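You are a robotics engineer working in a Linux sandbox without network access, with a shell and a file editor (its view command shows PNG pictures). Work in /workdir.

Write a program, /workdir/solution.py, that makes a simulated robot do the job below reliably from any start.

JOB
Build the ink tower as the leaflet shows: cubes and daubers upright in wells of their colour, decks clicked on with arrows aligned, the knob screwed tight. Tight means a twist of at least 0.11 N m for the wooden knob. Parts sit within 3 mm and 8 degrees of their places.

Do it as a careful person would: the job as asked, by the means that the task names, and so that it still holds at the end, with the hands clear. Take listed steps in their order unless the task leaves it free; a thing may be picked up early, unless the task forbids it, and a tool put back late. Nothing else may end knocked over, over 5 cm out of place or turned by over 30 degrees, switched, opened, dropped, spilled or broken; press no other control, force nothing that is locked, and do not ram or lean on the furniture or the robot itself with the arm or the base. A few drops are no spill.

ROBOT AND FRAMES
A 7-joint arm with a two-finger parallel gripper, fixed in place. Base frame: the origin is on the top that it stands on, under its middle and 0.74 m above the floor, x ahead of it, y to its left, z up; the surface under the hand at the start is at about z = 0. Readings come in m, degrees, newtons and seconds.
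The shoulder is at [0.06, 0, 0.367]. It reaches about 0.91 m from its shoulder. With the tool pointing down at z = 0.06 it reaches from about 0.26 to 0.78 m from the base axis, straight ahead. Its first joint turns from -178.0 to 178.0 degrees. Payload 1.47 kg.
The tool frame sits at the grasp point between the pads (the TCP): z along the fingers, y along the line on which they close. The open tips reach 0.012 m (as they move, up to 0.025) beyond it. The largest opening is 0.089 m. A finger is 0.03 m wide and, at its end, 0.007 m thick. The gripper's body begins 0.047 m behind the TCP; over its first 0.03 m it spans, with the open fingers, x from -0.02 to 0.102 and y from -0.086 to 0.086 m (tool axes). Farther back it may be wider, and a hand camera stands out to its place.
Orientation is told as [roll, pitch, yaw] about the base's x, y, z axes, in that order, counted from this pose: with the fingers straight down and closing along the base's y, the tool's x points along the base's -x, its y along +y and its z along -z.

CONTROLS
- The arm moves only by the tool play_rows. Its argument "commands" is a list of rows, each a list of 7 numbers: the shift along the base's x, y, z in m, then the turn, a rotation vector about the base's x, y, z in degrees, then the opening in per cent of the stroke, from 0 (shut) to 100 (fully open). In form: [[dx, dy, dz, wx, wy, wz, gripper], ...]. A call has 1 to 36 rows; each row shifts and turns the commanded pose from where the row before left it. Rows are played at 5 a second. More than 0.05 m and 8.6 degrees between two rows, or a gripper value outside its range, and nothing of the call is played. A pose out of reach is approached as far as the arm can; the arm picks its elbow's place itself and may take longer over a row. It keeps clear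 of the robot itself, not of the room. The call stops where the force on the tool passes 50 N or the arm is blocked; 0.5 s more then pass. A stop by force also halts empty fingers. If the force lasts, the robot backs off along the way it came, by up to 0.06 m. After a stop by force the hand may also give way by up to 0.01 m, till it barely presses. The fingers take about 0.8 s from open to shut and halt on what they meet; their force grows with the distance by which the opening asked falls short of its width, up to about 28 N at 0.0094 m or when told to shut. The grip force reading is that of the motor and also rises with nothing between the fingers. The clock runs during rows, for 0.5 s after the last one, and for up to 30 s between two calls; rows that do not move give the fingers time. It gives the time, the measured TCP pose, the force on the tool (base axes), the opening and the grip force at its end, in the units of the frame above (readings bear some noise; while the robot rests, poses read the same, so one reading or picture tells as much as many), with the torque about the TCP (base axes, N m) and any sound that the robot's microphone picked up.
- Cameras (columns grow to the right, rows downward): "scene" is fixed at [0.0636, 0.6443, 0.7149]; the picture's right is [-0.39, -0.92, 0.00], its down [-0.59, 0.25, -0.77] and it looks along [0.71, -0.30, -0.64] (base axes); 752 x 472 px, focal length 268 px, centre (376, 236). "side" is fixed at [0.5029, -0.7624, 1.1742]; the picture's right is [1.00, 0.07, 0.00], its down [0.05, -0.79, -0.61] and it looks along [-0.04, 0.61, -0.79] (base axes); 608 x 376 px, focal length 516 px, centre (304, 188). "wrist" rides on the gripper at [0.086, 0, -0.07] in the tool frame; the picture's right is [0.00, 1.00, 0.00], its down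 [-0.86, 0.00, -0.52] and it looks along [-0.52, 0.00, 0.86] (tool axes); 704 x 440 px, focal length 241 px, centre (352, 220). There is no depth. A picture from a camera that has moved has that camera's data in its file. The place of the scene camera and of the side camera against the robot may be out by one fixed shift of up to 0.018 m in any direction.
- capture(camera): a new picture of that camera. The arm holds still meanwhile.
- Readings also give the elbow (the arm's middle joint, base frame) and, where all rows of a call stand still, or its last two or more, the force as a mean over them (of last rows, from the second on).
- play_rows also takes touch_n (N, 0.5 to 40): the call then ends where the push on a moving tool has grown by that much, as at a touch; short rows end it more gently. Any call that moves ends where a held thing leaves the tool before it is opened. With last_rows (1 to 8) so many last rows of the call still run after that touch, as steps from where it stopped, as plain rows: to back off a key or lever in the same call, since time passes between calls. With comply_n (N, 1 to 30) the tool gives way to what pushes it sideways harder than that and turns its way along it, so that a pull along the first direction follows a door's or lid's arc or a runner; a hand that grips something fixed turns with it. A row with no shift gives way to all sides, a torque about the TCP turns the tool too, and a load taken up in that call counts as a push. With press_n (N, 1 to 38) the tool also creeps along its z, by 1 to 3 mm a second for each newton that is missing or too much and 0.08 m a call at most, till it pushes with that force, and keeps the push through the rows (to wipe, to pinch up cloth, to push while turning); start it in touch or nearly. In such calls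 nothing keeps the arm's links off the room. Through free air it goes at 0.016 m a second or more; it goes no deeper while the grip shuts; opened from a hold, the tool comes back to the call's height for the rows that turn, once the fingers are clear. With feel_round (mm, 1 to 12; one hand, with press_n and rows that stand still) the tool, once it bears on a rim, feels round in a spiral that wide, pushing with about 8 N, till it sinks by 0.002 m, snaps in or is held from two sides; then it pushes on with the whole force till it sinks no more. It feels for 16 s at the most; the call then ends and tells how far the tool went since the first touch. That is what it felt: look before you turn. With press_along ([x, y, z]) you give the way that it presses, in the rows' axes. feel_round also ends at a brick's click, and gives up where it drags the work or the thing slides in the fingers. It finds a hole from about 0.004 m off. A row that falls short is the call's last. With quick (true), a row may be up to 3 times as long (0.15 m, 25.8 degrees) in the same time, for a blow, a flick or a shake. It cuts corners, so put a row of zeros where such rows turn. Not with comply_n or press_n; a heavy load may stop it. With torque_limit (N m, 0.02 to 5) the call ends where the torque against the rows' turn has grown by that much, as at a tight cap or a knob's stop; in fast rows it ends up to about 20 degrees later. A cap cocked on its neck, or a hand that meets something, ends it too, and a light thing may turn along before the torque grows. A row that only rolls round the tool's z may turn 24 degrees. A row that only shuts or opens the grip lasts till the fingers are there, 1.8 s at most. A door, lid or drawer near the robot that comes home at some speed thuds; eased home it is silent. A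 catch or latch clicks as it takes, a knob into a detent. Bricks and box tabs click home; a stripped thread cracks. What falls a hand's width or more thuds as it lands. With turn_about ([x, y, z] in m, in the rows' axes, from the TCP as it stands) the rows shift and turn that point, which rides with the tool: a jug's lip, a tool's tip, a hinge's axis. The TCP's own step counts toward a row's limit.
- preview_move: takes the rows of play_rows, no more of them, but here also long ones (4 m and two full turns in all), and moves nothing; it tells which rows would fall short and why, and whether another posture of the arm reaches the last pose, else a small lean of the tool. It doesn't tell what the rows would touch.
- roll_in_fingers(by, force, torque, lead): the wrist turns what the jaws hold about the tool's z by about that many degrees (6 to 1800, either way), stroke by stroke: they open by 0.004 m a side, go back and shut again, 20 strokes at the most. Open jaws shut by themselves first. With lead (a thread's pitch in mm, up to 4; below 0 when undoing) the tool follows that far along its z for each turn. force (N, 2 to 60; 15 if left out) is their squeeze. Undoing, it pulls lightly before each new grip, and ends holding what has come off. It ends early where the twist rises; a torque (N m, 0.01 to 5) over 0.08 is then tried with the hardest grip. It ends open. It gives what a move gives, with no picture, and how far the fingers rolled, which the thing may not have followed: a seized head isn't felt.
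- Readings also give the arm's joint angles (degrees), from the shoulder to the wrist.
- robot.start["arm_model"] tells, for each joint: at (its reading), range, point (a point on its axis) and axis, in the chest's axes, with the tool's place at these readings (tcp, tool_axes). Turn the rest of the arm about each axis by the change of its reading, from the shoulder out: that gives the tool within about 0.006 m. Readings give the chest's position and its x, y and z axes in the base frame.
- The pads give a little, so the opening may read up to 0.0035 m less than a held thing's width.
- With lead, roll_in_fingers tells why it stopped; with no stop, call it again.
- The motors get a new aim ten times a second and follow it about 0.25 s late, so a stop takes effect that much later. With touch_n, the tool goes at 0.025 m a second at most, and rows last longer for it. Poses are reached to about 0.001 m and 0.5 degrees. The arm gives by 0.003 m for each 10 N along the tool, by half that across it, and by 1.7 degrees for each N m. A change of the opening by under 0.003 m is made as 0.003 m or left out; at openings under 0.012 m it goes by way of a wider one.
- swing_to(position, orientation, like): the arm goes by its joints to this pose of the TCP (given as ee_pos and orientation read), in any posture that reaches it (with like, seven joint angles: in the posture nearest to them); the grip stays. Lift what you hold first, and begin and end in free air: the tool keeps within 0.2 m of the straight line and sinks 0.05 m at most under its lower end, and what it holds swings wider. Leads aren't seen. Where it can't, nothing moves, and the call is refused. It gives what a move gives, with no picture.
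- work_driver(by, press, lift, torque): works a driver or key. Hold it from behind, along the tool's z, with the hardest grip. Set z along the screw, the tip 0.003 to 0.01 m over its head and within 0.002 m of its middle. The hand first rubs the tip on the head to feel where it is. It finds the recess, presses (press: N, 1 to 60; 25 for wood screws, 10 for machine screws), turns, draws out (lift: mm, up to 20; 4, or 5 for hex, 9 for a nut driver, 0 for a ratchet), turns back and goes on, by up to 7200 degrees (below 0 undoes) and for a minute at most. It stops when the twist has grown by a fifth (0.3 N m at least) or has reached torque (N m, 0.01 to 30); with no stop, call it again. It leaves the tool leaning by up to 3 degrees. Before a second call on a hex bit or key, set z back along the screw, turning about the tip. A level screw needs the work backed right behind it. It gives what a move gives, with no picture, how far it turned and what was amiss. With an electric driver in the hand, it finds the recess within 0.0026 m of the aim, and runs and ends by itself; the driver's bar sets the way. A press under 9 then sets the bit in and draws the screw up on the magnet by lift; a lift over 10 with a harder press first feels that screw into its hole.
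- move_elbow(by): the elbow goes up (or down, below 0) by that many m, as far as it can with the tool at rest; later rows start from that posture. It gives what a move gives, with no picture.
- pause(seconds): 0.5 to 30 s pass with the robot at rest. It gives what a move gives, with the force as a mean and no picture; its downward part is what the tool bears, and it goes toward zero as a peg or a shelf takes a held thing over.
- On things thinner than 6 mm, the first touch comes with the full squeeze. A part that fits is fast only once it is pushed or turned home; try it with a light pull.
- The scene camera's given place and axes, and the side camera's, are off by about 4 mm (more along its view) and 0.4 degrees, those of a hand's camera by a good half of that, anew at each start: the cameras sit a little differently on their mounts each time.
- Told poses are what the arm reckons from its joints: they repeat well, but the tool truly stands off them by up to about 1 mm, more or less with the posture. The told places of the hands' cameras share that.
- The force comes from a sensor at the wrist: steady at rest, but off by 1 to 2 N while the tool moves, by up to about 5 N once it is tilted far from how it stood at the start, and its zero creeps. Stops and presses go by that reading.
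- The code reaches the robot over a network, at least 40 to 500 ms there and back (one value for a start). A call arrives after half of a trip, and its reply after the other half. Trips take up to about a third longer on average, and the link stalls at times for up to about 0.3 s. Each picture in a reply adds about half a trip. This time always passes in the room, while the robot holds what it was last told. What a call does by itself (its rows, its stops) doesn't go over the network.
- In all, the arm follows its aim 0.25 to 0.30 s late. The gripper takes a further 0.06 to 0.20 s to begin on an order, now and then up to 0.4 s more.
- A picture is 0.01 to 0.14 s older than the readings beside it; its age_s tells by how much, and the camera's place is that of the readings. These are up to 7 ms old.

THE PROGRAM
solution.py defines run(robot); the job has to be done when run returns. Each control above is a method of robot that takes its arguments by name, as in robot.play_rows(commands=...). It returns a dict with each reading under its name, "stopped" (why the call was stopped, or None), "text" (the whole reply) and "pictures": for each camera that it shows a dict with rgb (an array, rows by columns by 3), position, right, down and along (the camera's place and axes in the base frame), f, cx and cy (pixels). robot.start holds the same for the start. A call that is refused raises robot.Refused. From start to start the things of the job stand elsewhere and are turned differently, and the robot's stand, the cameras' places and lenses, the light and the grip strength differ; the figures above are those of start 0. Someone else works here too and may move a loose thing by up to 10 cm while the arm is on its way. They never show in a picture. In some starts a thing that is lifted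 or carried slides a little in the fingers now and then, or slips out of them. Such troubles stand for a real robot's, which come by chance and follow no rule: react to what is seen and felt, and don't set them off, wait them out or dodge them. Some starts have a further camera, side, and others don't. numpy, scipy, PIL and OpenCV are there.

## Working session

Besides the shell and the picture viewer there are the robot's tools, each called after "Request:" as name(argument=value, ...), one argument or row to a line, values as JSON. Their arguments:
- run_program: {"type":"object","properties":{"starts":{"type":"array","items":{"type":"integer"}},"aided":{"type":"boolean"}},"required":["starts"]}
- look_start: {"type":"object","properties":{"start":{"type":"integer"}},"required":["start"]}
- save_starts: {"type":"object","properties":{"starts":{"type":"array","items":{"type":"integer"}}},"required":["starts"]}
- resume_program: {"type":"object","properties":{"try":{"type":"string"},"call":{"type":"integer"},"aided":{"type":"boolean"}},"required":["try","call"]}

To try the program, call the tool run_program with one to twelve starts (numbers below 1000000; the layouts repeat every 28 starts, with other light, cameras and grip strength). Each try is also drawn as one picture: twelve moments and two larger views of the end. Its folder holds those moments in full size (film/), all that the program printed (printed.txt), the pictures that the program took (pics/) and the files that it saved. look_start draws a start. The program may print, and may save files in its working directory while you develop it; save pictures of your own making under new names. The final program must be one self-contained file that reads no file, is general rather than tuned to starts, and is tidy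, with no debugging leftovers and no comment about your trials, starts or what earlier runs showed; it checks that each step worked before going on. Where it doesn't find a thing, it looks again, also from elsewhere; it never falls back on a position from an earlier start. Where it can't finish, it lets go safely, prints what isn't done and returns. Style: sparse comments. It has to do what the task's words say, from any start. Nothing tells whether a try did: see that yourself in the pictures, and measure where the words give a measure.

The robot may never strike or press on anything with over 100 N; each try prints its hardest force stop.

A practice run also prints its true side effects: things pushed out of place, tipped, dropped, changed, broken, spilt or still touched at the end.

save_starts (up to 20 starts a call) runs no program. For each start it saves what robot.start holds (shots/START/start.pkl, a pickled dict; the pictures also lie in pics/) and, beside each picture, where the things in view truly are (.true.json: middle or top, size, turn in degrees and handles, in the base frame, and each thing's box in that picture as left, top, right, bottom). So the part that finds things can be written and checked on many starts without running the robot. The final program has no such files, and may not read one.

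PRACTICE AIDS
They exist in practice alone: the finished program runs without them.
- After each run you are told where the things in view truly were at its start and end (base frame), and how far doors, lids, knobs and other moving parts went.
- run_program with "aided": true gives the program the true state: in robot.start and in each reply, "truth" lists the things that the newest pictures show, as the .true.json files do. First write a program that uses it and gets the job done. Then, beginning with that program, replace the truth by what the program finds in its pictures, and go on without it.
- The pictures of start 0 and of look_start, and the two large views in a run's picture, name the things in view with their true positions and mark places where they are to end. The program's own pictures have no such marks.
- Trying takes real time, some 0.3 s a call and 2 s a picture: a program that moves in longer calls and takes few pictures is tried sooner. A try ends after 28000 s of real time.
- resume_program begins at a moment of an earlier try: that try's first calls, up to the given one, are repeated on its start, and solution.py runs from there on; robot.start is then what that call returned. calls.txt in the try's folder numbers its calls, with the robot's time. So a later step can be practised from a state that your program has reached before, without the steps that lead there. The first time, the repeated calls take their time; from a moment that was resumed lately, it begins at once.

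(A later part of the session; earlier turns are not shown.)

```bash
cd /workdir; sed -n 140,195p runs/032_start312/my.txt | cut -c1-150; echo ...; sed -n 228,275p runs/032_start312/my.txt | cut -c1-150
```

```text
      play [ 151.2 -311.3   47.7] [0. 0. 0.] 0.032 [-0.2, -0.2, 1.4] {'touch_n': 4} stopped in row 7: the force on the tool changed by as much as was 
   touched [-0.13 -0.51 -0.34] tool frame [-0.46  0.26]
      play [ 151.2 -311.2   47.7] [-0.13 -0.5   0.  ] 0.04 [0.0, 0.0, 0.2]   
      play [ 151.2 -310.3  132.8] [-0.13  0.4   0.1 ] 0.04 [0.2, 0.0, 0.2]   
   tower [-0.86 -0.58 -0.5 ] z -0.61 yaw 0.18 share 0.68
   verify [-0.27 -0.33  0.  ] yaw -1.8 score 0.96 share 0.63
== cube deck call 118 time 222.6
   pick cube deck cost 19 [-106.   -0.] [ 0.  0. 90.] 
      swing [ 335.21 -422.87  135.  ] [-106.   -0.] [ -57.   24.    0.  121.   -0.   36. -131.] dq 0 227.3  
      play [ 335.5 -423.   134.9] [ 0.29 -0.13 -0.1 ] 0.0568 [-0.1, -0.4, 0.2]   
      confirm cube deck score 0.66 share 0.61 [0.58 0.31]
   seen [ 0.58  0.31 -0.  ]
      play [ 335.7 -422.1  116.7] [-0.09  0.46 -0.3 ] 0.032 [0.0, 0.0, 0.4]   
      play [ 335.6 -422.8   45.5] [-0.19 -0.24  0.5 ] 0.032 [0.2, 0.0, 0.3] {'touch_n': 7}  
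      play [ 335.9 -422.7   45.5] [ 0.11 -0.14  0.5 ] 0.0179 [0.0, 0.1, 0.3]   
   gripped [0.06 0.01 0.  ] share 0.63
      play [ 336.2 -422.5   56.9] [ 0.41  0.06 -0.1 ] 0.0179 [0.0, 0.1, -0.6] {'touch_n': 6}  
      play [ 335.5 -422.   135. ] [-0.29  0.56  0.  ] 0.0179 [0.1, 0.1, -0.5]   
   seat cost 24
      swing [ 206.65 -253.6   185.89] [46. -0.] [-60. -20.  -0. 163.  -0.  37.  74.] dq 0 246.0  
   in hand [ 0.05  0.07 -0.14] share 0.78 0.0179
   tower [0.25 0.5  0.02] z -0.59 yaw -0.15 share 0.75
   well pink cube 0.31
   well orange cube 0.34
   well red cube 0.28
   well purple cube 0.23
      play [ 149.7 -269.6  168.4] [-0.7   0.27 -0.51] 0.0179 [0.1, -0.1, -0.5]   
      play [ 149.9 -269.4  112.3] [-0.5   0.47 -0.61] 0.0179 [0.0, 0.0, -0.3] {'touch_n': 5}  
   in hand [ 0.06  0.1  -0.14] share 0.83 0.0179
      play [ 150.4 -270.5  106.8] [-0.11 -0.1  -0.58] 0.0179 [0.3, -0.2, -0.3]   
      play [ 149.6 -269.9  105.6] [-0.64 -0.04 -0.89] 0.0179 [-0.2, -0.3, -0.7]   
   aligned [-0.53  0.06  9.69]
      play [ 149.8 -270.4  103.3] [0. 0. 0.] 0.0179 [0.1, 0.1, 1.2] {'touch_n': 4} stopped in row 4: the force on the tool changed by as much as was a
   touched [-0.33 -0.44  7.39] tool frame [ 0.57 -0.05]
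      play [ 149.9 -270.4  103.3] [-0.34 -0.54  0.  ] 0.0179 [-1.6, 0.4, 6.3] {'press_n': 8}  
      play [ 149.8 -270.4  103.3] [-0.44 -0.54  0.  ] 0.0179 [-0.1, -0.3, 0.5] {'press_n': 1.5}  
   pushed [-0.33 -0.44  7.39]
      play [ 150.  -270.2  115.1] [-0.24 -0.34 -0.2 ] 0.0179 [0.2, -0.1, -0.7] {'touch_n': 6}  
      play [ 149.8 -269.7  176.5] [-0.44  0.16  0.59] 0.0179 [0.0, -0.2, -0.3]   
   seat cost 2
      swing [ 207.15 -253.32  185.91] [46. -0.] [-60. -20.   0. 163.   0.  37.  74.] dq 1 270.0  
   in hand [ 0.02  0.13 -0.12] share 0.78 0.0179
   tower [-0.03 -0.02  0.41] z -0.18 yaw 0.01 share 0.78
   well pink cube 0.32
   well orange cube 0.34
   well red cube 0.22
   well purple cube 0.18
      play [ 150.2 -269.2  169.5] [-0.17  0.69  0.18] 0.0179 [0.1, 0.0, -0.7]   
      play [ 150.5 -269.7  113.2] [ 0.13  0.19 -0.12] 0.0179 [-0.2, 0.1, -0.5] {'touch_n': 5}  
   in hand [ 0.04  0.14 -0.13] share 0.84 0.0179
      play [ 149.8 -270.4  107. ] [-0.07 -0.15 -0.49] 0.0179 [0.0, -0.1, -0.3]   
      play [ 150.1 -269.5  106.5] [-0.06  0.33 -0.31] 0.0179 [0.1, -0.3, -0.5]   
   aligned [ 0.    0.48 10.18]
      play [ 150.3 -270.   103.3] [0. 0. 0.] 0.0179 [0.0, -0.2, 0.4] {'touch_n': 4} stopped in row 4: the force on the tool changed by as much as was 
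   touched [ 0.2  -0.02  6.98] tool frame [-0.1  -0.15]
      play [ 150.3 -270.1  103.3] [ 0.14 -0.27  0.  ] 0.0179 [-1.0, 2.1, 6.7] {'press_n': 8}  
...
   set down [ 0.32 -0.32  0.05] [60. -0.] lean 0
      swing [ 320.14 -319.78  135.5 ] [60. -0.] [-51.  10.  -0. 141.   0.  29.  69.] dq 1 329.6  
      play [ 319.7 -320.6   45.3] [0. 0. 0.] 0.0179 [-0.1, 0.0, 0.4] {'touch_n': 3} stopped in row 32: the force on the tool changed by as much as was
   rested [-0.44 -0.82 -0.2 ]
      play [ 320.  -319.8   45.4] [-0.14 -0.02  0.1 ] 0.032 [0.0, 0.0, 0.2]   
      play [ 320.  -320.   135.4] [-0.14 -0.22  0.1 ] 0.032 [0.0, -0.1, 0.0]   
      play [ 320.  -320.   135.3] [-0.14 -0.22  0.  ] 0.0888 [0.0, -0.1, 0.1]   
      swing [ 279.65 -318.73  155.59] [-3. -0.] [-55.   3.   0. 146.  -0.  31. 128.] dq 5 344.9  
      swing [ 316.09 -360.68  155.59] [85.  0.] [-55.  12.   0. 134.  -0.  34.  40.] dq 1 348.0  
      swing [ 359.29 -325.73  155.59] [-187.    0.] [-47.  12.  -0. 134.   0.  34. -40.] dq 1 351.2  
      swing [ 325.87 -281.33  155.59] [-99.  -0.] [ -47.    3.   -0.  146.    0.   31. -128.] dq 6 354.5  
      hunt cube deck 4 flat 0.3081 0 free 0.2937 1 False [ 318.72 -320.13   24.5 ] like 0.95
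   pick cube deck cost 10 [-120.    0.] [ 0.  0. 90.] 
      play [ 326.3 -281.1  155.8] [0.43 0.23 0.21] 0.0568 [0.1, 0.2, 0.2]   
      swing [ 318.72 -320.13  135.  ] [-120.    0.] [ -51.   10.   -0.  141.    0.   28. -111.] dq 2 367.8  
   seen [-0.15 -0.32  0.  ]
      play [ 319.1 -320.3  117. ] [ 0.53  0.15 -0.  ] 0.032 [0.1, 0.3, 0.4]   
      play [ 318.4 -320.5   46. ] [-0.17 -0.05  1.  ] 0.032 [0.0, 0.0, 0.5] {'touch_n': 7}  
      play [ 318.4 -320.2   45.6] [-0.17  0.25  0.6 ] 0.0179 [-0.1, 0.3, 0.5]   
   gripped [0.25 0.13 0.  ] share 0.73
      play [ 319.1 -320.5   58. ] [ 0.53 -0.05  1.  ] 0.0179 [-0.1, 0.1, -0.5] {'touch_n': 6}  
      play [ 318.8 -320.3  135.3] [0.23 0.15 0.3 ] 0.0179 [-0.2, 0.0, -0.6]   
   seat cost 14
      swing [ 118.28 -287.65  186.99] [-224.    0.] [-79. -20.  -0. 163.  -0.  37. -35.] dq 1 382.1  
   in hand [ 0.17 -0.01 -0.54] share 0.83 0.0179
   tower [-0.38 -0.02 -0.18] z -0.19 yaw 0.09 share 0.76
   well pink cube 0.33
   well orange cube 0.00
   well red cube 0.00
   well purple cube 0.20
      play [ 149.4 -269.9  169.7] [-0.03  0.15 -0.11] 0.0179 [0.1, 0.2, -0.4]   
      play [ 149.5 -270.6  113.4] [ 0.07 -0.55 -0.41] 0.0179 [0.2, 0.0, -0.4] {'touch_n': 5}  
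   in hand [ 0.18 -0.01 -0.55] share 0.80 0.0179
      play [ 148.9 -270.1  107.7] [-0.05 -0.05 -0.46] 0.0179 [0.1, 0.2, -0.4]   
   aligned [-0.26  0.04 10.89]
      play [ 149.2 -269.8  102.1] [0. 0. 0.] 0.0179 [0.1, 0.1, -0.5] {'touch_n': 4} stopped in row 5: the force on the tool changed by as much as was 
   touched [0.04 0.34 5.29] tool frame [-0.22 -0.26]
      play [ 149.2 -270.5   97.5] [ 0.25 -0.45 -4.6 ] 0.0179 [1.2, 2.3, 7.0] {'press_n': 8}  
      play [ 148.9 -270.1   97.6] [-0.05 -0.05 -4.5 ] 0.0179 [0.5, 0.3, 0.8] {'press_n': 1.5}  
   pushed [-0.26  0.04  0.79]
      play [ 149.3 -270.    96.5] [ 0.37  0.06 -1.1 ] 0.0179 [-0.2, 8.1, 24.6] {'press_n': 25}  snap
      play [ 149.3 -270.    96.5] [ 0.37  0.06 -1.1 ] 0.0179 [-0.3, 0.8, 1.6] {'press_n': 1.5}  
      play [ 148.4 -270.    96.4] [-0.53  0.06 -0.1 ] 0.0259 [0.0, -0.1, 0.2]   
      play [ 148.9 -269.6  181.7] [-0.03  0.46  0.2 ] 0.0259 [-0.2, 0.0, 0.1]   
   verify [-0.05  0.12 -0.  ] yaw -0.1 score 0.92 share 0.94
== yellow cube call 206 time 407.1
   pick yellow cube cost 208 [-158.    0.] [54.99 22.65 60.  ] 
      swing [270.17 112.19  93.05] [-158.    0.] [ 28.  -5.   0. 175.   0.  10.   6.] dq 2 410.9  
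```

```bash
cd /workdir; sed -n 330,470p runs/032_start346/my.txt | grep -v "swing\|well " | cut -c1-140
```

```text
      play [324.6  38.  160.8] [-0.55 -0.13  0.18] 0.0318 [0.8, -0.1, -0.2]   
      play [325.4  37.9 104.3] [ 0.25 -0.23 -0.32] 0.0318 [0.8, -0.4, 0.0] {'touch_n': 5}  
   in hand [ 0.04  0.   -0.11] share 0.97 0.0318
   tower [-0.31 -0.01 -0.27] z 0.05 yaw -0.11 share 0.80
      play [324.8  38.3  98.4] [ 0.14  0.04 -0.25] 0.0318 [0.9, -0.5, -0.3]   
   aligned [-0.11  0.15  9.05]
      play [324.9  38.5  88.9] [0. 0. 0.] 0.0318 [1.0, 0.3, 0.3] {'touch_n': 4} stopped in row 7: the force on the tool changed by as much a
   touched [-0.01  0.35 -0.45] tool frame [-0.32  0.15]
      play [324.8  38.5  88.8] [ 0.14  0.24 -0.1 ] 0.0399 [0.8, 0.2, -0.3]   
      play [324.3  38.3 173.7] [-0.36  0.04 -0.2 ] 0.0399 [1.1, -0.5, -0.1]   
   tower [ 0.36 -0.36  0.11] z 0.16 yaw 0.08 share 0.87
   verify [-0.14 -0.2   0.  ] yaw 0.0 score 0.96 share 0.55
== dauber deck call 284 time 547.2
   pick dauber deck cost 15 [39. -0.] [ 0.  0. 90.] 
      play [532.5 -22.8 143.3] [-0.08  0.19  0.3 ] 0.0567 [0.7, -0.1, -0.3]   
   seen [ 0.22 -0.18 -0.  ]
      play [532.7 -23.5 125.1] [-0.1  -0.32  0.1 ] 0.0318 [0.7, -0.3, 0.1]   
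      play [532.8 -22.9  53.5] [-0.    0.28  0.5 ] 0.0318 [0.9, -0.1, -0.3] {'touch_n': 7}  
      play [532.6 -22.8  53.4] [-0.2   0.38  0.4 ] 0.0178 [0.7, 0.0, 0.1]   
   gripped [ 0.11  0.15 -0.  ] share 0.87
      play [532.8 -23.3  65.7] [-0.   -0.12  0.7 ] 0.0178 [0.8, -0.4, -1.0] {'touch_n': 6}  
      play [532.2 -23.3 143.3] [-0.6  -0.12  0.3 ] 0.0178 [1.0, 0.1, -1.1]   
   seat cost 17
   in hand [ 0.15  0.06 -0.43] share 0.71 0.0178
   tower [ 0.39  0.27 -0.01] z 0.15 yaw -0.12 share 0.78
      play [340.7   1.2 218.5] [-0.17 -0.02 -0.15] 0.0178 [0.9, 0.1, -0.8]   
      play [340.3   1.3 161.6] [-0.57  0.08 -1.05] 0.0178 [0.9, -0.3, -0.7] {'touch_n': 5}  
   in hand [ 0.15  0.04 -0.42] share 0.72 0.0178
      play [341.3   0.8 157. ] [-0.15 -0.28 -0.57] 0.0178 [0.7, -0.2, -0.7]   
      play [340.6   1.6 156. ] [-0.42  0.1  -0.22] 0.0178 [0.8, -0.1, -1.1]   
   aligned [-0.27  0.38 10.35]
      play [340.7   1.4 151.5] [0. 0. 0.] 0.0178 [0.5, -0.7, -0.4] {'touch_n': 4} stopped in row 4: the force on the tool changed by as much
   touched [-0.17  0.18  5.85] tool frame [-0.23 -0.09]
      play [340.8   1.4 151.4] [-0.22 -0.1  -0.1 ] 0.0178 [-2.0, -0.4, 6.1] {'press_n': 8}  
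      play [340.6   1.3 151.4] [-0.42 -0.2  -0.1 ] 0.0178 [1.0, -0.3, -0.8] {'press_n': 1.5}  
   pushed [-0.27  0.08  5.75]
      play [340.9   1.3 151.3] [-0.12 -0.2  -0.1 ] 0.0178 [-4.5, -0.4, 11.8] {'press_n': 14}  
      play [340.6   1.3 151.3] [-0.42 -0.2  -0.1 ] 0.0178 [0.3, -0.3, -1.2] {'press_n': 1.5}  
   pushed2 [-0.27  0.08  5.65]
      play [340.8   1.7 162.5] [-0.22  0.2  -0.8 ] 0.0178 [0.7, -0.1, -1.3] {'touch_n': 6}  
      play [340.8   1.3 225.5] [-0.22 -0.2  -0.15] 0.0178 [0.8, -0.4, -0.9]   
   seat cost 1
   in hand [ 0.13  0.04 -0.37] share 0.70 0.0178
   tower [-0.04  0.24 -0.01] z 0.13 yaw -0.03 share 0.71
      play [340.7   1.4 218.4] [-0.14 -0.07 -0.23] 0.0178 [0.7, -0.1, -1.3]   
      play [340.6   1.5 162.2] [-0.24  0.03 -0.43] 0.0178 [0.6, 0.0, -1.0] {'touch_n': 5}  
   in hand [ 0.13  0.03 -0.38] share 0.72 0.0178
   aligned [-0.12  0.1  16.57]
      play [340.8   1.3 151.2] [0. 0. 0.] 0.0178 [0.5, -0.7, -0.5] {'touch_n': 4} stopped in row 8: the force on the tool changed by as much
   touched [-0.04 -0.17  5.57] tool frame [0.03 0.17]
      play [341.    1.3 151.1] [ 0.16 -0.17 -0.1 ] 0.0178 [-2.7, -0.6, 6.0] {'press_n': 8}  
      play [340.8   1.3 151.1] [-0.04 -0.17 -0.1 ] 0.0178 [-0.2, -0.6, 0.0] {'press_n': 1.5}  
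   pushed [-0.04 -0.17  5.47]
      play [341.2   1.3 151. ] [ 0.36 -0.17 -0.1 ] 0.0178 [-5.3, -0.4, 14.2] {'press_n': 14}  
      play [340.8   1.2 151. ] [-0.04 -0.27 -0.1 ] 0.0178 [0.1, -0.7, -0.1] {'press_n': 1.5}  
   pushed2 [-0.04 -0.27  5.37]
      play [340.7   1.4 162.8] [-0.14 -0.07 -0.2 ] 0.0178 [0.7, 0.0, -1.3] {'touch_n': 6}  
      play [340.8   1.3 225.9] [-0.04 -0.17  0.27] 0.0178 [0.7, -0.3, -0.9]   
   seat cost 1
   in hand [ 0.14  0.02 -0.37] share 0.69 0.0178
   tower [-0.28 -0.14  0.05] z 0.18 yaw 0.23 share 0.69
      play [340.2   1.2 218.7] [-0.35 -0.12  0.02] 0.0178 [0.8, -0.1, -0.6]   
      play [340.2   1.  162.1] [-0.35 -0.32 -0.58] 0.0178 [0.9, -0.1, -0.7] {'touch_n': 5}  
   in hand [ 0.13  0.02 -0.42] share 0.72 0.0178
      play [340.4   1.1 157.1] [-0.59 -0.44 -0.14] 0.0178 [0.5, -0.2, -0.6]   
   aligned [-0.15 -0.22 11.42]
      play [340.7   1.2 151.3] [0. 0. 0.] 0.0178 [0.2, -0.9, 0.1] {'touch_n': 4} stopped in row 5: the force on the tool changed by as much 
   touched [ 0.15 -0.12  5.62] tool frame [0.19 0.05]
      play [340.9   1.2 151.2] [-0.09 -0.34 -0.1 ] 0.0178 [-2.4, -0.3, 6.1] {'press_n': 8}  
      play [340.7   1.2 151.2] [-0.29 -0.34 -0.1 ] 0.0178 [0.0, -0.5, 0.0] {'press_n': 1.5}  
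   pushed [ 0.15 -0.12  5.52]
      play [341.1   1.2 151.1] [ 0.11 -0.34 -0.1 ] 0.0178 [-5.7, -0.3, 14.7] {'press_n': 14}  
      play [340.6   1.2 151.1] [-0.39 -0.34 -0.1 ] 0.0178 [0.5, -0.4, -0.4] {'press_n': 1.5}  
   pushed2 [ 0.05 -0.12  5.42]
      play [340.8   1.3 163. ] [-0.19 -0.24 -0.1 ] 0.0178 [0.9, -0.2, -1.0] {'touch_n': 6}  
      play [341.2   1.6 225.9] [0.21 0.06 0.22] 0.0178 [1.0, -0.2, -1.1]   
!! TROUBLE the dauber deck does not go into its place call 333
   set down [ 0.5  -0.04  0.05] [-210.   -0.] lean 0
      play [500.4 -39.4  53.3] [0. 0. 0.] 0.0178 [0.7, -0.7, 0.3] {'touch_n': 3} stopped in row 32: the force on the tool changed by as much
   rested [ 0.65  0.28 -0.2 ]
      play [499.8 -40.2  53.4] [ 0.05 -0.52  0.1 ] 0.0318 [0.5, -0.2, 0.0]   
      play [499.5 -39.3 142.9] [-0.25  0.38 -0.4 ] 0.0318 [0.8, -0.4, -0.7]   
      play [499.6 -39.3 142.7] [-0.15  0.38 -0.6 ] 0.0889 [0.8, -0.7, -0.3]   
      hunt dauber deck 4 flat 0.2972 0 free 0.2895 0 False [501.35 -39.66  33.  ] like 0.94
   pick dauber deck cost 10 [-30.  -0.] [ 0.  0. 90.] 
      play [476.7  -7.3 168.1] [0.06 0.39 0.23] 0.0567 [0.9, -0.1, 0.1]   
   seen [ 0.39  0.05 -0.  ]
      play [501.6 -40.1 125.2] [-0.13 -0.49  0.2 ] 0.0318 [1.1, -0.1, 0.0]   
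      play [501.5 -39.4  53.6] [-0.23  0.21  0.6 ] 0.0318 [0.6, -0.1, 0.2] {'touch_n': 7}  
      play [501.5 -39.4  53.8] [-0.23  0.21  0.8 ] 0.0178 [0.8, 0.3, 0.1]   
   gripped [ 0.72 -0.   -0.  ] share 0.77
      play [501.5 -39.6  65.8] [-0.23  0.01  0.8 ] 0.0178 [0.5, -0.4, -0.9] {'touch_n': 6}  
      play [501.8 -39.5 143.4] [0.07 0.11 0.4 ] 0.0178 [1.0, 0.0, -0.9]   
   seat cost 10
   in hand [ 0.01 -0.01  7.96] share 0.72 0.0178
   SLID
   tower [-0.1  -0.36  0.42] z 0.60 yaw -0.16 share 0.78
      play [341.    0.1 226.8] [-0.05 -0.45 -0.36] 0.0178 [1.0, -0.3, -0.8]   
      play [340.9   0.3 171. ] [-0.15 -0.25 -0.16] 0.0178 [0.8, -0.3, -0.6] {'touch_n': 5}  
   in hand [ 0.04  0.05 -0.07] share 0.69 0.0178
      play [341.4   0.4 165.3] [ 0.07 -0.39 -0.11] 0.0178 [0.3, -0.1, -0.4]   
      play [341.1   1.2 164. ] [ 0.12  0.26 -0.27] 0.0178 [0.9, -0.2, -0.9]   
   aligned [0.05 0.65 9.84]
      play [341.1   0.8 158.9] [0. 0. 0.] 0.0178 [0.8, -0.7, -0.8] {'touch_n': 4} stopped in row 5: the force on the tool changed by as much
   touched [0.05 0.25 4.74] tool frame [0.05 0.25]
      play [341.3   0.5 154.9] [ 0.32 -0.44 -4.  ] 0.0178 [-2.4, -0.7, 6.1] {'press_n': 8}  
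      play [340.8   1.  155. ] [-0.18  0.06 -3.9 ] 0.0178 [0.7, -0.6, -0.1] {'press_n': 1.5}  
   pushed [-0.25  0.45  0.84]
      play [341.4   0.7 153.8] [ 0.42 -0.24 -1.2 ] 0.0178 [-9.3, -2.8, 23.9] {'press_n': 25}  snap
      play [341.    0.6 153.9] [ 0.02 -0.34 -1.1 ] 0.0178 [1.2, -0.8, -3.2] {'press_n': 1.5}  
      play [341.    0.6 153.9] [ 0.02 -0.34  0.  ] 0.0259 [0.5, -0.3, 0.1]   
      play [340.7   0.9 238.8] [-0.28 -0.04 -0.1 ] 0.0259 [0.8, -0.2, -0.1]   
   verify [-0.04  0.09 -0.  ] yaw -0.1 score 0.93 share 0.87
== pink dauber call 372 time 739.2
```

```bash
cd /workdir; python - <<'P'
import glob,re,collections
C=collections.Counter()
for f in sorted(glob.glob('runs/0[23]*/my.txt')):
    cur='';seq=[]
    def flush():
        if 'deck' in cur and seq:
            n=sum(s.startswith('t') for s in seq)
            C[cur,n]+=1
            if n>1 or any(s.startswith('P') for s in seq): print(f.split('/')[1],cur,' '.join(seq))
            else: C['first touch',round(float(seq[0][1:]))]+=1
    for l in open(f):
        s=l.strip()
        if s.startswith('=='): flush(); cur=s[3:].split(' call')[0]; seq=[]
        for k,t in (('touched','t'),('pushed2','P'),('pushed ','p'),('felt','F')):
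            if s.startswith(k): seq.append(t+'%.1f'%float(re.findall(r'-?\d+\.?\d*',s[len(k):])[2]))
    flush()
print(sorted(C.items(),key=str))
P
sed -n 600,700p runs/032_start316/my.txt | grep -v "swing\|well " | cut -c1-140
```

```text
021_start70 cube deck t5.8 p5.4 t4.9 p1.0
022_start106 dauber deck t5.1 p5.0 t5.2 p5.4 t6.0 p0.5
023_start121 cube deck t4.8 p4.7 P5.3 t4.5 p0.2
023_start121 dauber deck t5.0 p5.8 P0.5
024_start70 dauber deck t4.7 p4.6 P4.8 t3.6 p-0.1
029_start239 cube deck t4.8 p4.8 P5.6 t-0.1
031_start291 cube deck t2.3 p2.3 P2.3
031_start291 dauber deck t5.2 p5.3 P5.2 t1.4 p1.4
031_start297 dauber deck t4.4 p4.5 P0.7
032_start312 cube deck t7.4 p7.4 t7.0 p7.0 P7.0 t6.8 p6.8 P6.8 t5.3 p0.8
032_start346 dauber deck t5.8 p5.8 P5.7 t5.6 p5.5 P5.4 t5.6 p5.5 P5.4 t4.7 p0.8
[(('cube deck', 1), 72), (('cube deck', 2), 3), (('cube deck', 4), 1), (('dauber deck', 1), 70), (('dauber deck', 2), 2), (('dauber deck', 3), 1), (('dauber deck', 4), 1), (('first touch', -1), 1), (('first touch', -2), 1), (('first touch', 0), 36), (('first touch', 1), 58), (('first touch', 2), 6), (('first touch', 4), 19), (('first touch', 5), 13), (('first touch', 6), 4), (('first touch', 7), 1)]
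   pick knob cost 13 [-90.  -0.] [ 0.  0. 90.] 
      play [ 634.7 -391.1  126.5] [ 0.13  0.03 -0.17] 0.0691 [0.4, 0.3, -0.3]   
   seen [-0.12 -1.15  0.  ]
      play [ 634.4 -392.4  108.4] [-0.05 -0.12 -0.27] 0.044 [0.2, 0.1, -0.2]   
      play [ 634.5 -392.5   37.1] [ 0.05 -0.22  0.43] 0.044 [0.2, 0.3, 0.0] {'touch_n': 7}  
      play [ 634.4 -392.5   37. ] [-0.05 -0.22  0.33] 0.03 [-0.1, 0.1, 0.2]   
   gripped [-1.64 -0.06  0.01] share 0.68
      play [ 634.6 -392.6   49.4] [ 0.15 -0.32  0.73] 0.03 [0.0, -0.2, -0.1] {'touch_n': 6}  
      play [ 634.8 -392.2  126.8] [0.35 0.08 0.13] 0.03 [0.2, 0.0, -0.1]   
   seat cost 13
   in hand [0.05 0.03 0.88] share 0.63 0.0297
   tower [-0.18 -0.01 -0.06] z 0.60 yaw -0.05 share 0.96
      play [ 364.4 -337.5  260.9] [0.22 0.03 0.19] 0.0297 [0.1, 0.2, -0.1]   
      play [ 364.5 -337.5  204.4] [ 0.32  0.03 -0.31] 0.0297 [0.1, 0.1, -0.2] {'touch_n': 5}  
   in hand [0.04 0.04 0.85] share 0.66 0.0297
   tower [-0.14  0.36  0.08] z 0.68 yaw -0.02 share 0.85
      play [ 364.  -337.   199.3] [0.17 0.29 0.02] 0.0297 [0.1, -0.1, 0.0]   
   aligned [-0.04  0.17 12.52]
      play [ 364.4 -338.2  195.8] [0. 0. 0.] 0.0297 [0.6, -1.5, 0.3] {'touch_n': 4} stopped in row 4: the force on the tool changed by as mu
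   touched [ 0.36 -1.03  9.02] tool frame [-1.03  0.37]
      play [ 364.2 -339.2  195.1] [ 0.37 -1.91 -0.7 ] 0.0297 [-0.4, -2.7, 5.5] {'press_n': 5}  
      play [ 364.1 -339.1  195.2] [ 0.27 -1.81 -0.6 ] 0.0297 [1.3, -4.5, 1.1] {'press_n': 1.5}  
      play [ 363.8 -337.5  199. ] [-0.03 -0.21 -1.2 ] 0.0297 [0.1, 0.1, 0.0] {'touch_n': 4}  
   fast False
      play [ 363.7 -337.4  210.7] [-0.13 -0.11 -1.5 ] 0.0297 [0.3, 0.1, -0.4] {'touch_n': 6}  
      play [ 363.3 -337.   265.1] [-0.53  0.29 -1.68] 0.0297 [0.5, 0.2, -0.3]   
   seat cost 4
   in hand [0.07 0.05 1.11] share 0.43 0.0297
   tower [ 0.12 -0.28  0.14] z 0.82 yaw 0.09 share 0.95
      play [ 365.1 -339.5  261. ] [-0.08 -0.06  0.08] 0.0297 [0.2, 0.2, -0.3]   
      play [ 365.  -339.7  204.2] [-0.18 -0.26 -0.72] 0.0297 [0.4, 0.4, 0.2] {'touch_n': 5}  
   in hand [ 0.02 -0.02  1.45] share 0.46 0.0297
   tower [ 0.18 -0.16 -0.1 ] z 0.71 yaw -0.01 share 0.89
   aligned [-0.17  0.03 17.28]
      play [ 364.6 -339.6  195.7] [0. 0. 0.] 0.0297 [-0.3, 0.5, -0.1] {'touch_n': 4} stopped in row 7: the force on the tool changed by as m
   touched [-0.76  0.    8.88] tool frame [-0.65  0.38]
      play [ 363.3 -339.   195.2] [-1.88  0.44 -0.5 ] 0.0297 [-5.4, 3.8, 7.0] {'press_n': 5}  
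      play [ 363.3 -338.9  195.2] [-1.88  0.54 -0.5 ] 0.0297 [-4.0, 2.1, 2.1] {'press_n': 1.5}  
      play [ 365.4 -339.4  200.1] [ 0.22  0.04 -0.1 ] 0.0297 [0.3, 0.3, -0.1] {'touch_n': 4}  
   fast False
      play [ 365.1 -339.3  212.2] [-0.08  0.14 -0.  ] 0.0297 [0.2, 0.3, -0.2] {'touch_n': 6}  
      play [ 364.9 -339.1  266.6] [-0.28  0.34 -0.22] 0.0297 [0.3, 0.3, -0.2]   
   seat cost 12
   in hand [0.06 0.04 0.89] share 0.46 0.0297
   tower [-0.22 -0.01 -0.05] z 0.67 yaw 0.03 share 0.97
      play [ 364.2 -340.2  261. ] [-0.44 -0.15  0.23] 0.0297 [0.4, 0.0, -0.1]   
      play [ 364.4 -340.7  204.7] [-0.24 -0.65 -0.07] 0.0297 [0.1, 0.2, -0.4] {'touch_n': 5}  
   in hand [0.05 0.06 0.92] share 0.41 0.0297
   tower [-0.04 -0.2   0.04] z 0.70 yaw -0.01 share 0.86
      play [ 365.3 -339.7  198.7] [ 0.46 -0.04 -0.04] 0.0297 [0.5, 0.3, 0.0]   
      play [ 364.6 -340.3  197.8] [ 0.46 -0.09 -0.05] 0.0297 [0.4, -0.1, -0.4]   
   aligned [-0.   -0.05 10.99]
      play [ 364.1 -339.7  195.5] [0. 0. 0.] 0.0297 [0.0, 0.7, 0.4] {'touch_n': 4} stopped in row 4: the force on the tool changed by as muc
   touched [-0.5   0.55  8.69] tool frame [-0.73  0.17]
      play [ 363.4 -338.9  195.2] [-0.74  1.31 -0.3 ] 0.0297 [-3.3, 4.3, 4.6] {'press_n': 5}  
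      play [ 364.  -339.1  195. ] [-0.14  1.11 -0.5 ] 0.0297 [0.7, 2.4, -1.5] {'press_n': 1.5}  
      play [ 364.5 -340.5  200. ] [ 0.36 -0.29 -0.  ] 0.0297 [0.2, 0.1, -0.2] {'touch_n': 4}  
   fast False
      play [ 363.9 -340.3  212.6] [-0.24 -0.09  0.6 ] 0.0297 [0.6, -0.2, -0.4] {'touch_n': 6}  
      play [ 364.  -340.6  266.8] [-0.14 -0.39 -0.01] 0.0297 [0.1, 0.1, -0.1]   
!! TROUBLE the knob does not go into its place call 530
   set down [ 0.54 -0.3   0.04] [60. -0.] lean 0
      play [ 539.5 -301.5   38.4] [0. 0. 0.] 0.0297 [0.4, 0.2, 0.3] {'touch_n': 3} stopped in row 32: the force on the tool changed by as mu
   rested [ 0.19 -0.41  1.34]
      play [ 539.5 -301.5   38.3] [ 0.19 -0.41 -0.1 ] 0.0432 [0.2, 0.2, 0.1]   
      play [ 539.3 -300.8  128.2] [-0.01  0.29 -0.2 ] 0.0432 [0.3, 0.2, -0.2]   
      play [ 539.3 -300.9  128. ] [-0.01  0.19 -0.4 ] 0.0888 [0.4, -0.2, -0.2]   
      hunt knob 4 flat 0.0508 0 free 0.0507 1 False [ 539.72 -301.34   14.48] like 0.86
   pick knob cost 2 [-88.   0.] [ 0.  0. 90.] 
      play [ 533.6 -261.4   85.6] [ 0.36 -0.31  0.13] 0.0689 [0.4, 0.1, 0.1]   
   seen [-0.04 -0.12  0.  ]
      play [ 539.9 -301.5  108.6] [ 0.22 -0.04 -0.02] 0.044 [0.5, 0.4, 0.4]   
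      play [ 539.9 -301.3   36.9] [0.22 0.16 0.28] 0.044 [0.0, 0.2, 0.2] {'touch_n': 7}  
      play [ 539.8 -301.3   36.9] [0.12 0.16 0.28] 0.0297 [0.1, 0.3, 0.0]   
   gripped [-1.46 -0.05  0.01] share 0.72
      play [ 539.8 -301.    49.3] [0.12 0.46 0.68] 0.0297 [0.2, 0.1, 0.0] {'touch_n': 6}  
      play [ 539.5 -301.4  127. ] [-0.18  0.06  0.38] 0.0297 [0.2, 0.3, -0.1]   
```

```bash
cd /workdir; sed -n 700,725p runs/032_start316/my.txt | grep -v "swing\|well " | cut -c1-140; python - <<'P'
import glob,re,collections
for f in sorted(glob.glob('runs/0[23]*/my.txt')):
    cur='';seq=[]
    for l in open(f):
        s=l.strip(); n=re.findall(r'-?\d+\.?\d*',s)
        if s.startswith('=='): cur=s[3:].split(' call')[0]
        if cur!='knob': continue
        if s.startswith('gripped'): seq.append('g(%.1f,%.1f|%s)'%(float(n[0]),float(n[1]),n[3]))
        if s.startswith('touched'): seq.append('t(%.1f,%.1f|%.1f)'%(float(n[3]),float(n[4]),float(n[2])))
        if s.startswith('fast'): seq.append(s[5])
        if s.startswith('SLID'): seq.append('slid')
    if seq: print(f.split('/')[1][:3]+f.split('/')[1][9:],''.join(seq),end=' ; ')
P
```

```text
      play [ 539.5 -301.4  127. ] [-0.18  0.06  0.38] 0.0297 [0.2, 0.3, -0.1]   
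   seat cost 9
   in hand [ 0.07  0.01 -0.17] share 0.80 0.0297
   tower [ 0.45  0.56 -0.23] z 0.48 yaw -0.08 share 0.96
      play [ 365.  -336.8  261. ] [0.47 0.26 0.57] 0.0297 [0.4, 0.2, -0.1]   
      play [ 365.2 -337.1  203.7] [ 0.67 -0.04 -0.73] 0.0297 [0.3, 0.2, 0.1] {'touch_n': 5}  
   in hand [ 0.04  0.13 -0.18] share 0.72 0.0297
   tower [-0.25 -0.13  0.09] z 0.57 yaw -0.05 share 0.87
      play [ 363.7 -337.2  199.4] [0.01 0.11 0.14] 0.0297 [0.4, 0.0, -0.2]   
      play [ 363.7 -337.3  197.2] [-0.57  0.01 -0.18] 0.0297 [0.3, 0.4, 0.1]   
   aligned [-0.58 -0.1  10.67]
      play [ 364.3 -338.3  195.2] [0. 0. 0.] 0.0297 [-0.4, -0.8, 0.2] {'touch_n': 4} stopped in row 3: the force on the tool changed by as m
   touched [ 0.02 -1.1   8.67] tool frame [-1.1   0.03]
      play [ 364.3 -338.8  192.9] [ 0.03 -1.49 -2.3 ] 0.0297 [-1.4, -2.0, 3.4] {'press_n': 5}  
      play [ 364.2 -338.7  192.9] [-0.07 -1.39 -2.3 ] 0.0297 [-0.6, -2.8, 1.6] {'press_n': 1.5}  
      play [ 364.2 -338.8  192.9] [0. 0. 0.] 0.0297 [0.7, -2.4, -0.8] {'touch_n': 4} stopped in row 3: the force on the tool changed by as m
   fast True
      play [ 364.3 -337.2  192.8] [ 0.03  0.11 -0.1 ] 0.0381 [0.4, -0.1, -0.1]   
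      play [ 364.4 -337.2  278. ] [0.13 0.11 0.1 ] 0.0381 [0.4, 0.5, 0.1]   
   tower [-0.05 -0.43 -0.12] z 0.44 yaw 0.09 share 0.84
02060 g(-0.7,0.0|0.31)t(-1.0,0.1|7.0)T ; 02061 g(0.1,0.0|0.35)t(-0.6,0.0|7.2)T ; 02062 g(-0.2,-0.0|0.27)t(-0.8,0.2|6.9)T ; 02163 g(-0.6,-0.1|0.48)g(-1.0,-0.0|0.30)t(-0.9,-0.4|6.5)T ; 02164 g(-1.5,-0.0|0.60) ; 02169 g(-1.5,0.1|0.45) ; 022100 g(-0.1,-0.1|0.36)t(-0.5,0.0|7.0)T ; 022102 g(-1.1,0.1|0.35)t(-1.1,-0.0|6.5)T ; 022103 g(-0.4,-0.0|0.29)t(-0.5,-0.4|7.4)T ; 022104 g(0.3,-0.2|0.34)t(0.2,-0.5|6.7)T ; 022105 g(-0.7,-0.1|0.50)t(-0.5,-0.2|7.3)T ; 022106 g(-0.9,-0.1|0.32)t(-1.3,0.2|6.8)T ; 022107 g(-0.0,-0.0|0.43)t(-0.1,-0.3|6.8)T ; 023101 g(-0.2,0.1|0.25)slidt(-0.1,-0.2|7.2)T ; 023108 g(0.2,-0.1|0.43)t(-0.1,-0.3|7.2)T ; 023109 g(-0.4,-0.1|0.46)t(-0.8,0.1|7.1)T ; 023110 g(-1.1,0.0|0.74)t(-0.9,-0.1|7.0)T ; 023111 g(-0.3,0.0|0.72)t(-0.1,0.1|8.1)T ; 023112 g(0.3,0.1|0.59)t(0.3,-0.6|8.0)T ; 023113 g(-0.4,-0.1|0.74)t(-0.2,-0.4|8.1)T ; 023114 g(-1.0,0.0|0.21)t(-1.0,0.2|6.6)T ; 023115 g(0.2,0.3|0.36)slidt(0.8,-0.4|8.2)T ; 023119 g(-0.8,-0.0|0.50)t(-0.8,-0.5|6.8)T ; 023120 g(-1.9,0.1|0.73)t(0.2,0.9|7.4)Ft(0.4,-0.3|7.7)T ; 023121 g(-1.2,0.0|0.31)t(0.5,-0.0|7.5)T ; 02465 g(-0.6,0.0|0.34)g(0.2,-0.1|0.36)t(-0.2,0.1|7.9)T ; 02468 g(-0.3,0.0|0.20)g(0.0,0.1|0.31)t(0.0,0.2|7.5)T ; 02470 g(-0.5,-0.1|0.34)g(-0.0,0.1|0.31)t(-0.5,-0.1|7.1)T ; 02472 g(-0.4,-0.0|0.24)g(-1.6,0.1|0.38)t(-1.2,0.1|6.4)T ; 02473 g(0.7,-0.0|0.43)g(-1.0,-0.1|0.79)t(-0.8,-0.1|7.6)T ; 029200 g(-0.5,0.1|0.48)t(-0.5,0.1|7.6)T ; 029207 g(-0.5,0.1|0.40)t(-0.6,-0.1|6.5)T ; 029212 g(-1.5,-0.1|0.17)t(-0.8,-0.4|6.7)T ; 029216 g(-0.5,-0.0|0.32)t(-0.1,-0.2|6.8)T ; 029224 g(-0.2,-0.1|0.41)t(-0.7,0.0|7.8)T ; 029239 g(-0.7,-0.1|0.30)t(-1.5,-0.2|6.9)T ; 029261 g(-0.7,0.0|0.59)t(-0.6,0.2|7.3)T ; 029274 g(-0.7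,-0.0|0.26)t(-1.1,0.2|6.9)T ; 029278 g(-1.1,-0.1|0.69)t(-0.8,0.2|6.6)T ; 02971 g(-0.1,0.1|0.41)t(-0.5,0.2|6.8)T ; 030274 g(0.4,-0.1|0.29)t(0.1,0.1|7.8)T ; 030280 g(0.1,0.0|0.44)t(0.1,0.4|8.1)T ; 030281 g(0.3,-0.0|0.35)t(-0.0,-0.1|7.2)T ; 030282 g(-0.7,-0.0|0.37)t(-0.7,0.4|6.2)T ; 030283 g(0.3,0.1|0.37)t(-0.4,0.1|6.9)T ; 030285 g(0.6,0.1|0.30)t(-0.3,-0.1|7.0)T ; 030286 g(-1.7,0.1|0.69)t(-1.0,0.3|6.2)T ; 030287 g(-1.2,-0.1|0.71)t(-1.1,-0.5|6.3)T ; 030289 g(-0.7,-0.1|0.32)t(-0.5,-0.4|6.7)T ; 030290 g(-0.1,0.1|0.27)t(-0.2,-0.2|7.1)T ; 031291 g(-1.7,-0.1|0.50)t(-0.6,0.1|6.8)T ; 031292 g(-0.3,-0.1|0.19)t(-0.2,-0.1|7.3)T ; 031293 g(-0.6,-0.0|0.60)t(-1.0,-0.1|6.9)T ; 031294 g(0.8,0.0|0.33)t(0.2,0.6|6.5)T ; 031295 g(-0.0,-0.1|0.36)t(-0.1,-0.3|7.6)T ; 031296 g(-0.2,-0.0|0.34)t(0.7,0.3|9.9)T ; 031297 g(-0.2,0.1|0.29)t(-0.1,-0.3|6.9)T ; 031298 g(-0.9,-0.0|0.23)t(-0.7,0.4|6.0)T ; 031299 g(-1.0,0.0|0.54)t(-1.1,0.3|7.0)T ; 031300 g(-0.2,-0.1|0.31)t(-0.6,-0.0|6.5)T ; 031301 g(0.5,0.0|0.18)t(0.1,0.5|7.8)T ; 031303 g(-0.4,-0.0|0.35)t(-0.6,0.3|6.9)T ; 032302 g(0.1,-0.1|0.31)t(-0.3,0.4|7.4)T ; 032304 g(-0.6,-0.1|0.13)t(-0.9,-0.3|6.5)T ; 032305 g(-0.8,-0.1|0.19)t(-0.7,0.1|5.5)T ; 032306 g(-0.9,-0.1|0.75)t(-1.1,-0.2|7.4)T ; 032307 g(-0.0,0.1|0.77)t(0.2,0.2|8.0)T ; 032312 g(0.4,0.0|0.37)t(-0.0,-0.1|7.8)T ; 032316 g(-1.6,-0.1|0.68)t(-1.0,0.4|9.0)Ft(-0.7,0.4|8.9)Ft(-0.7,0.2|8.7)Fg(-1.5,-0.1|0.72)t(-1.1,0.0|8.7)T ; 032318 g(0.1,0.1|0.26)t(-0.6,0.1|6.8)T ; 032325 g(-0.3,0.1|0.29)t(-0.2,0.3|7.6)T ; 032328 g(-1.3,-0.1|0.31)t(-0.5,-0.1|6.6)T ; 032346 g(0.7,0.1|0.36)t(-0.1,0.2|7.2)T ; 
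```

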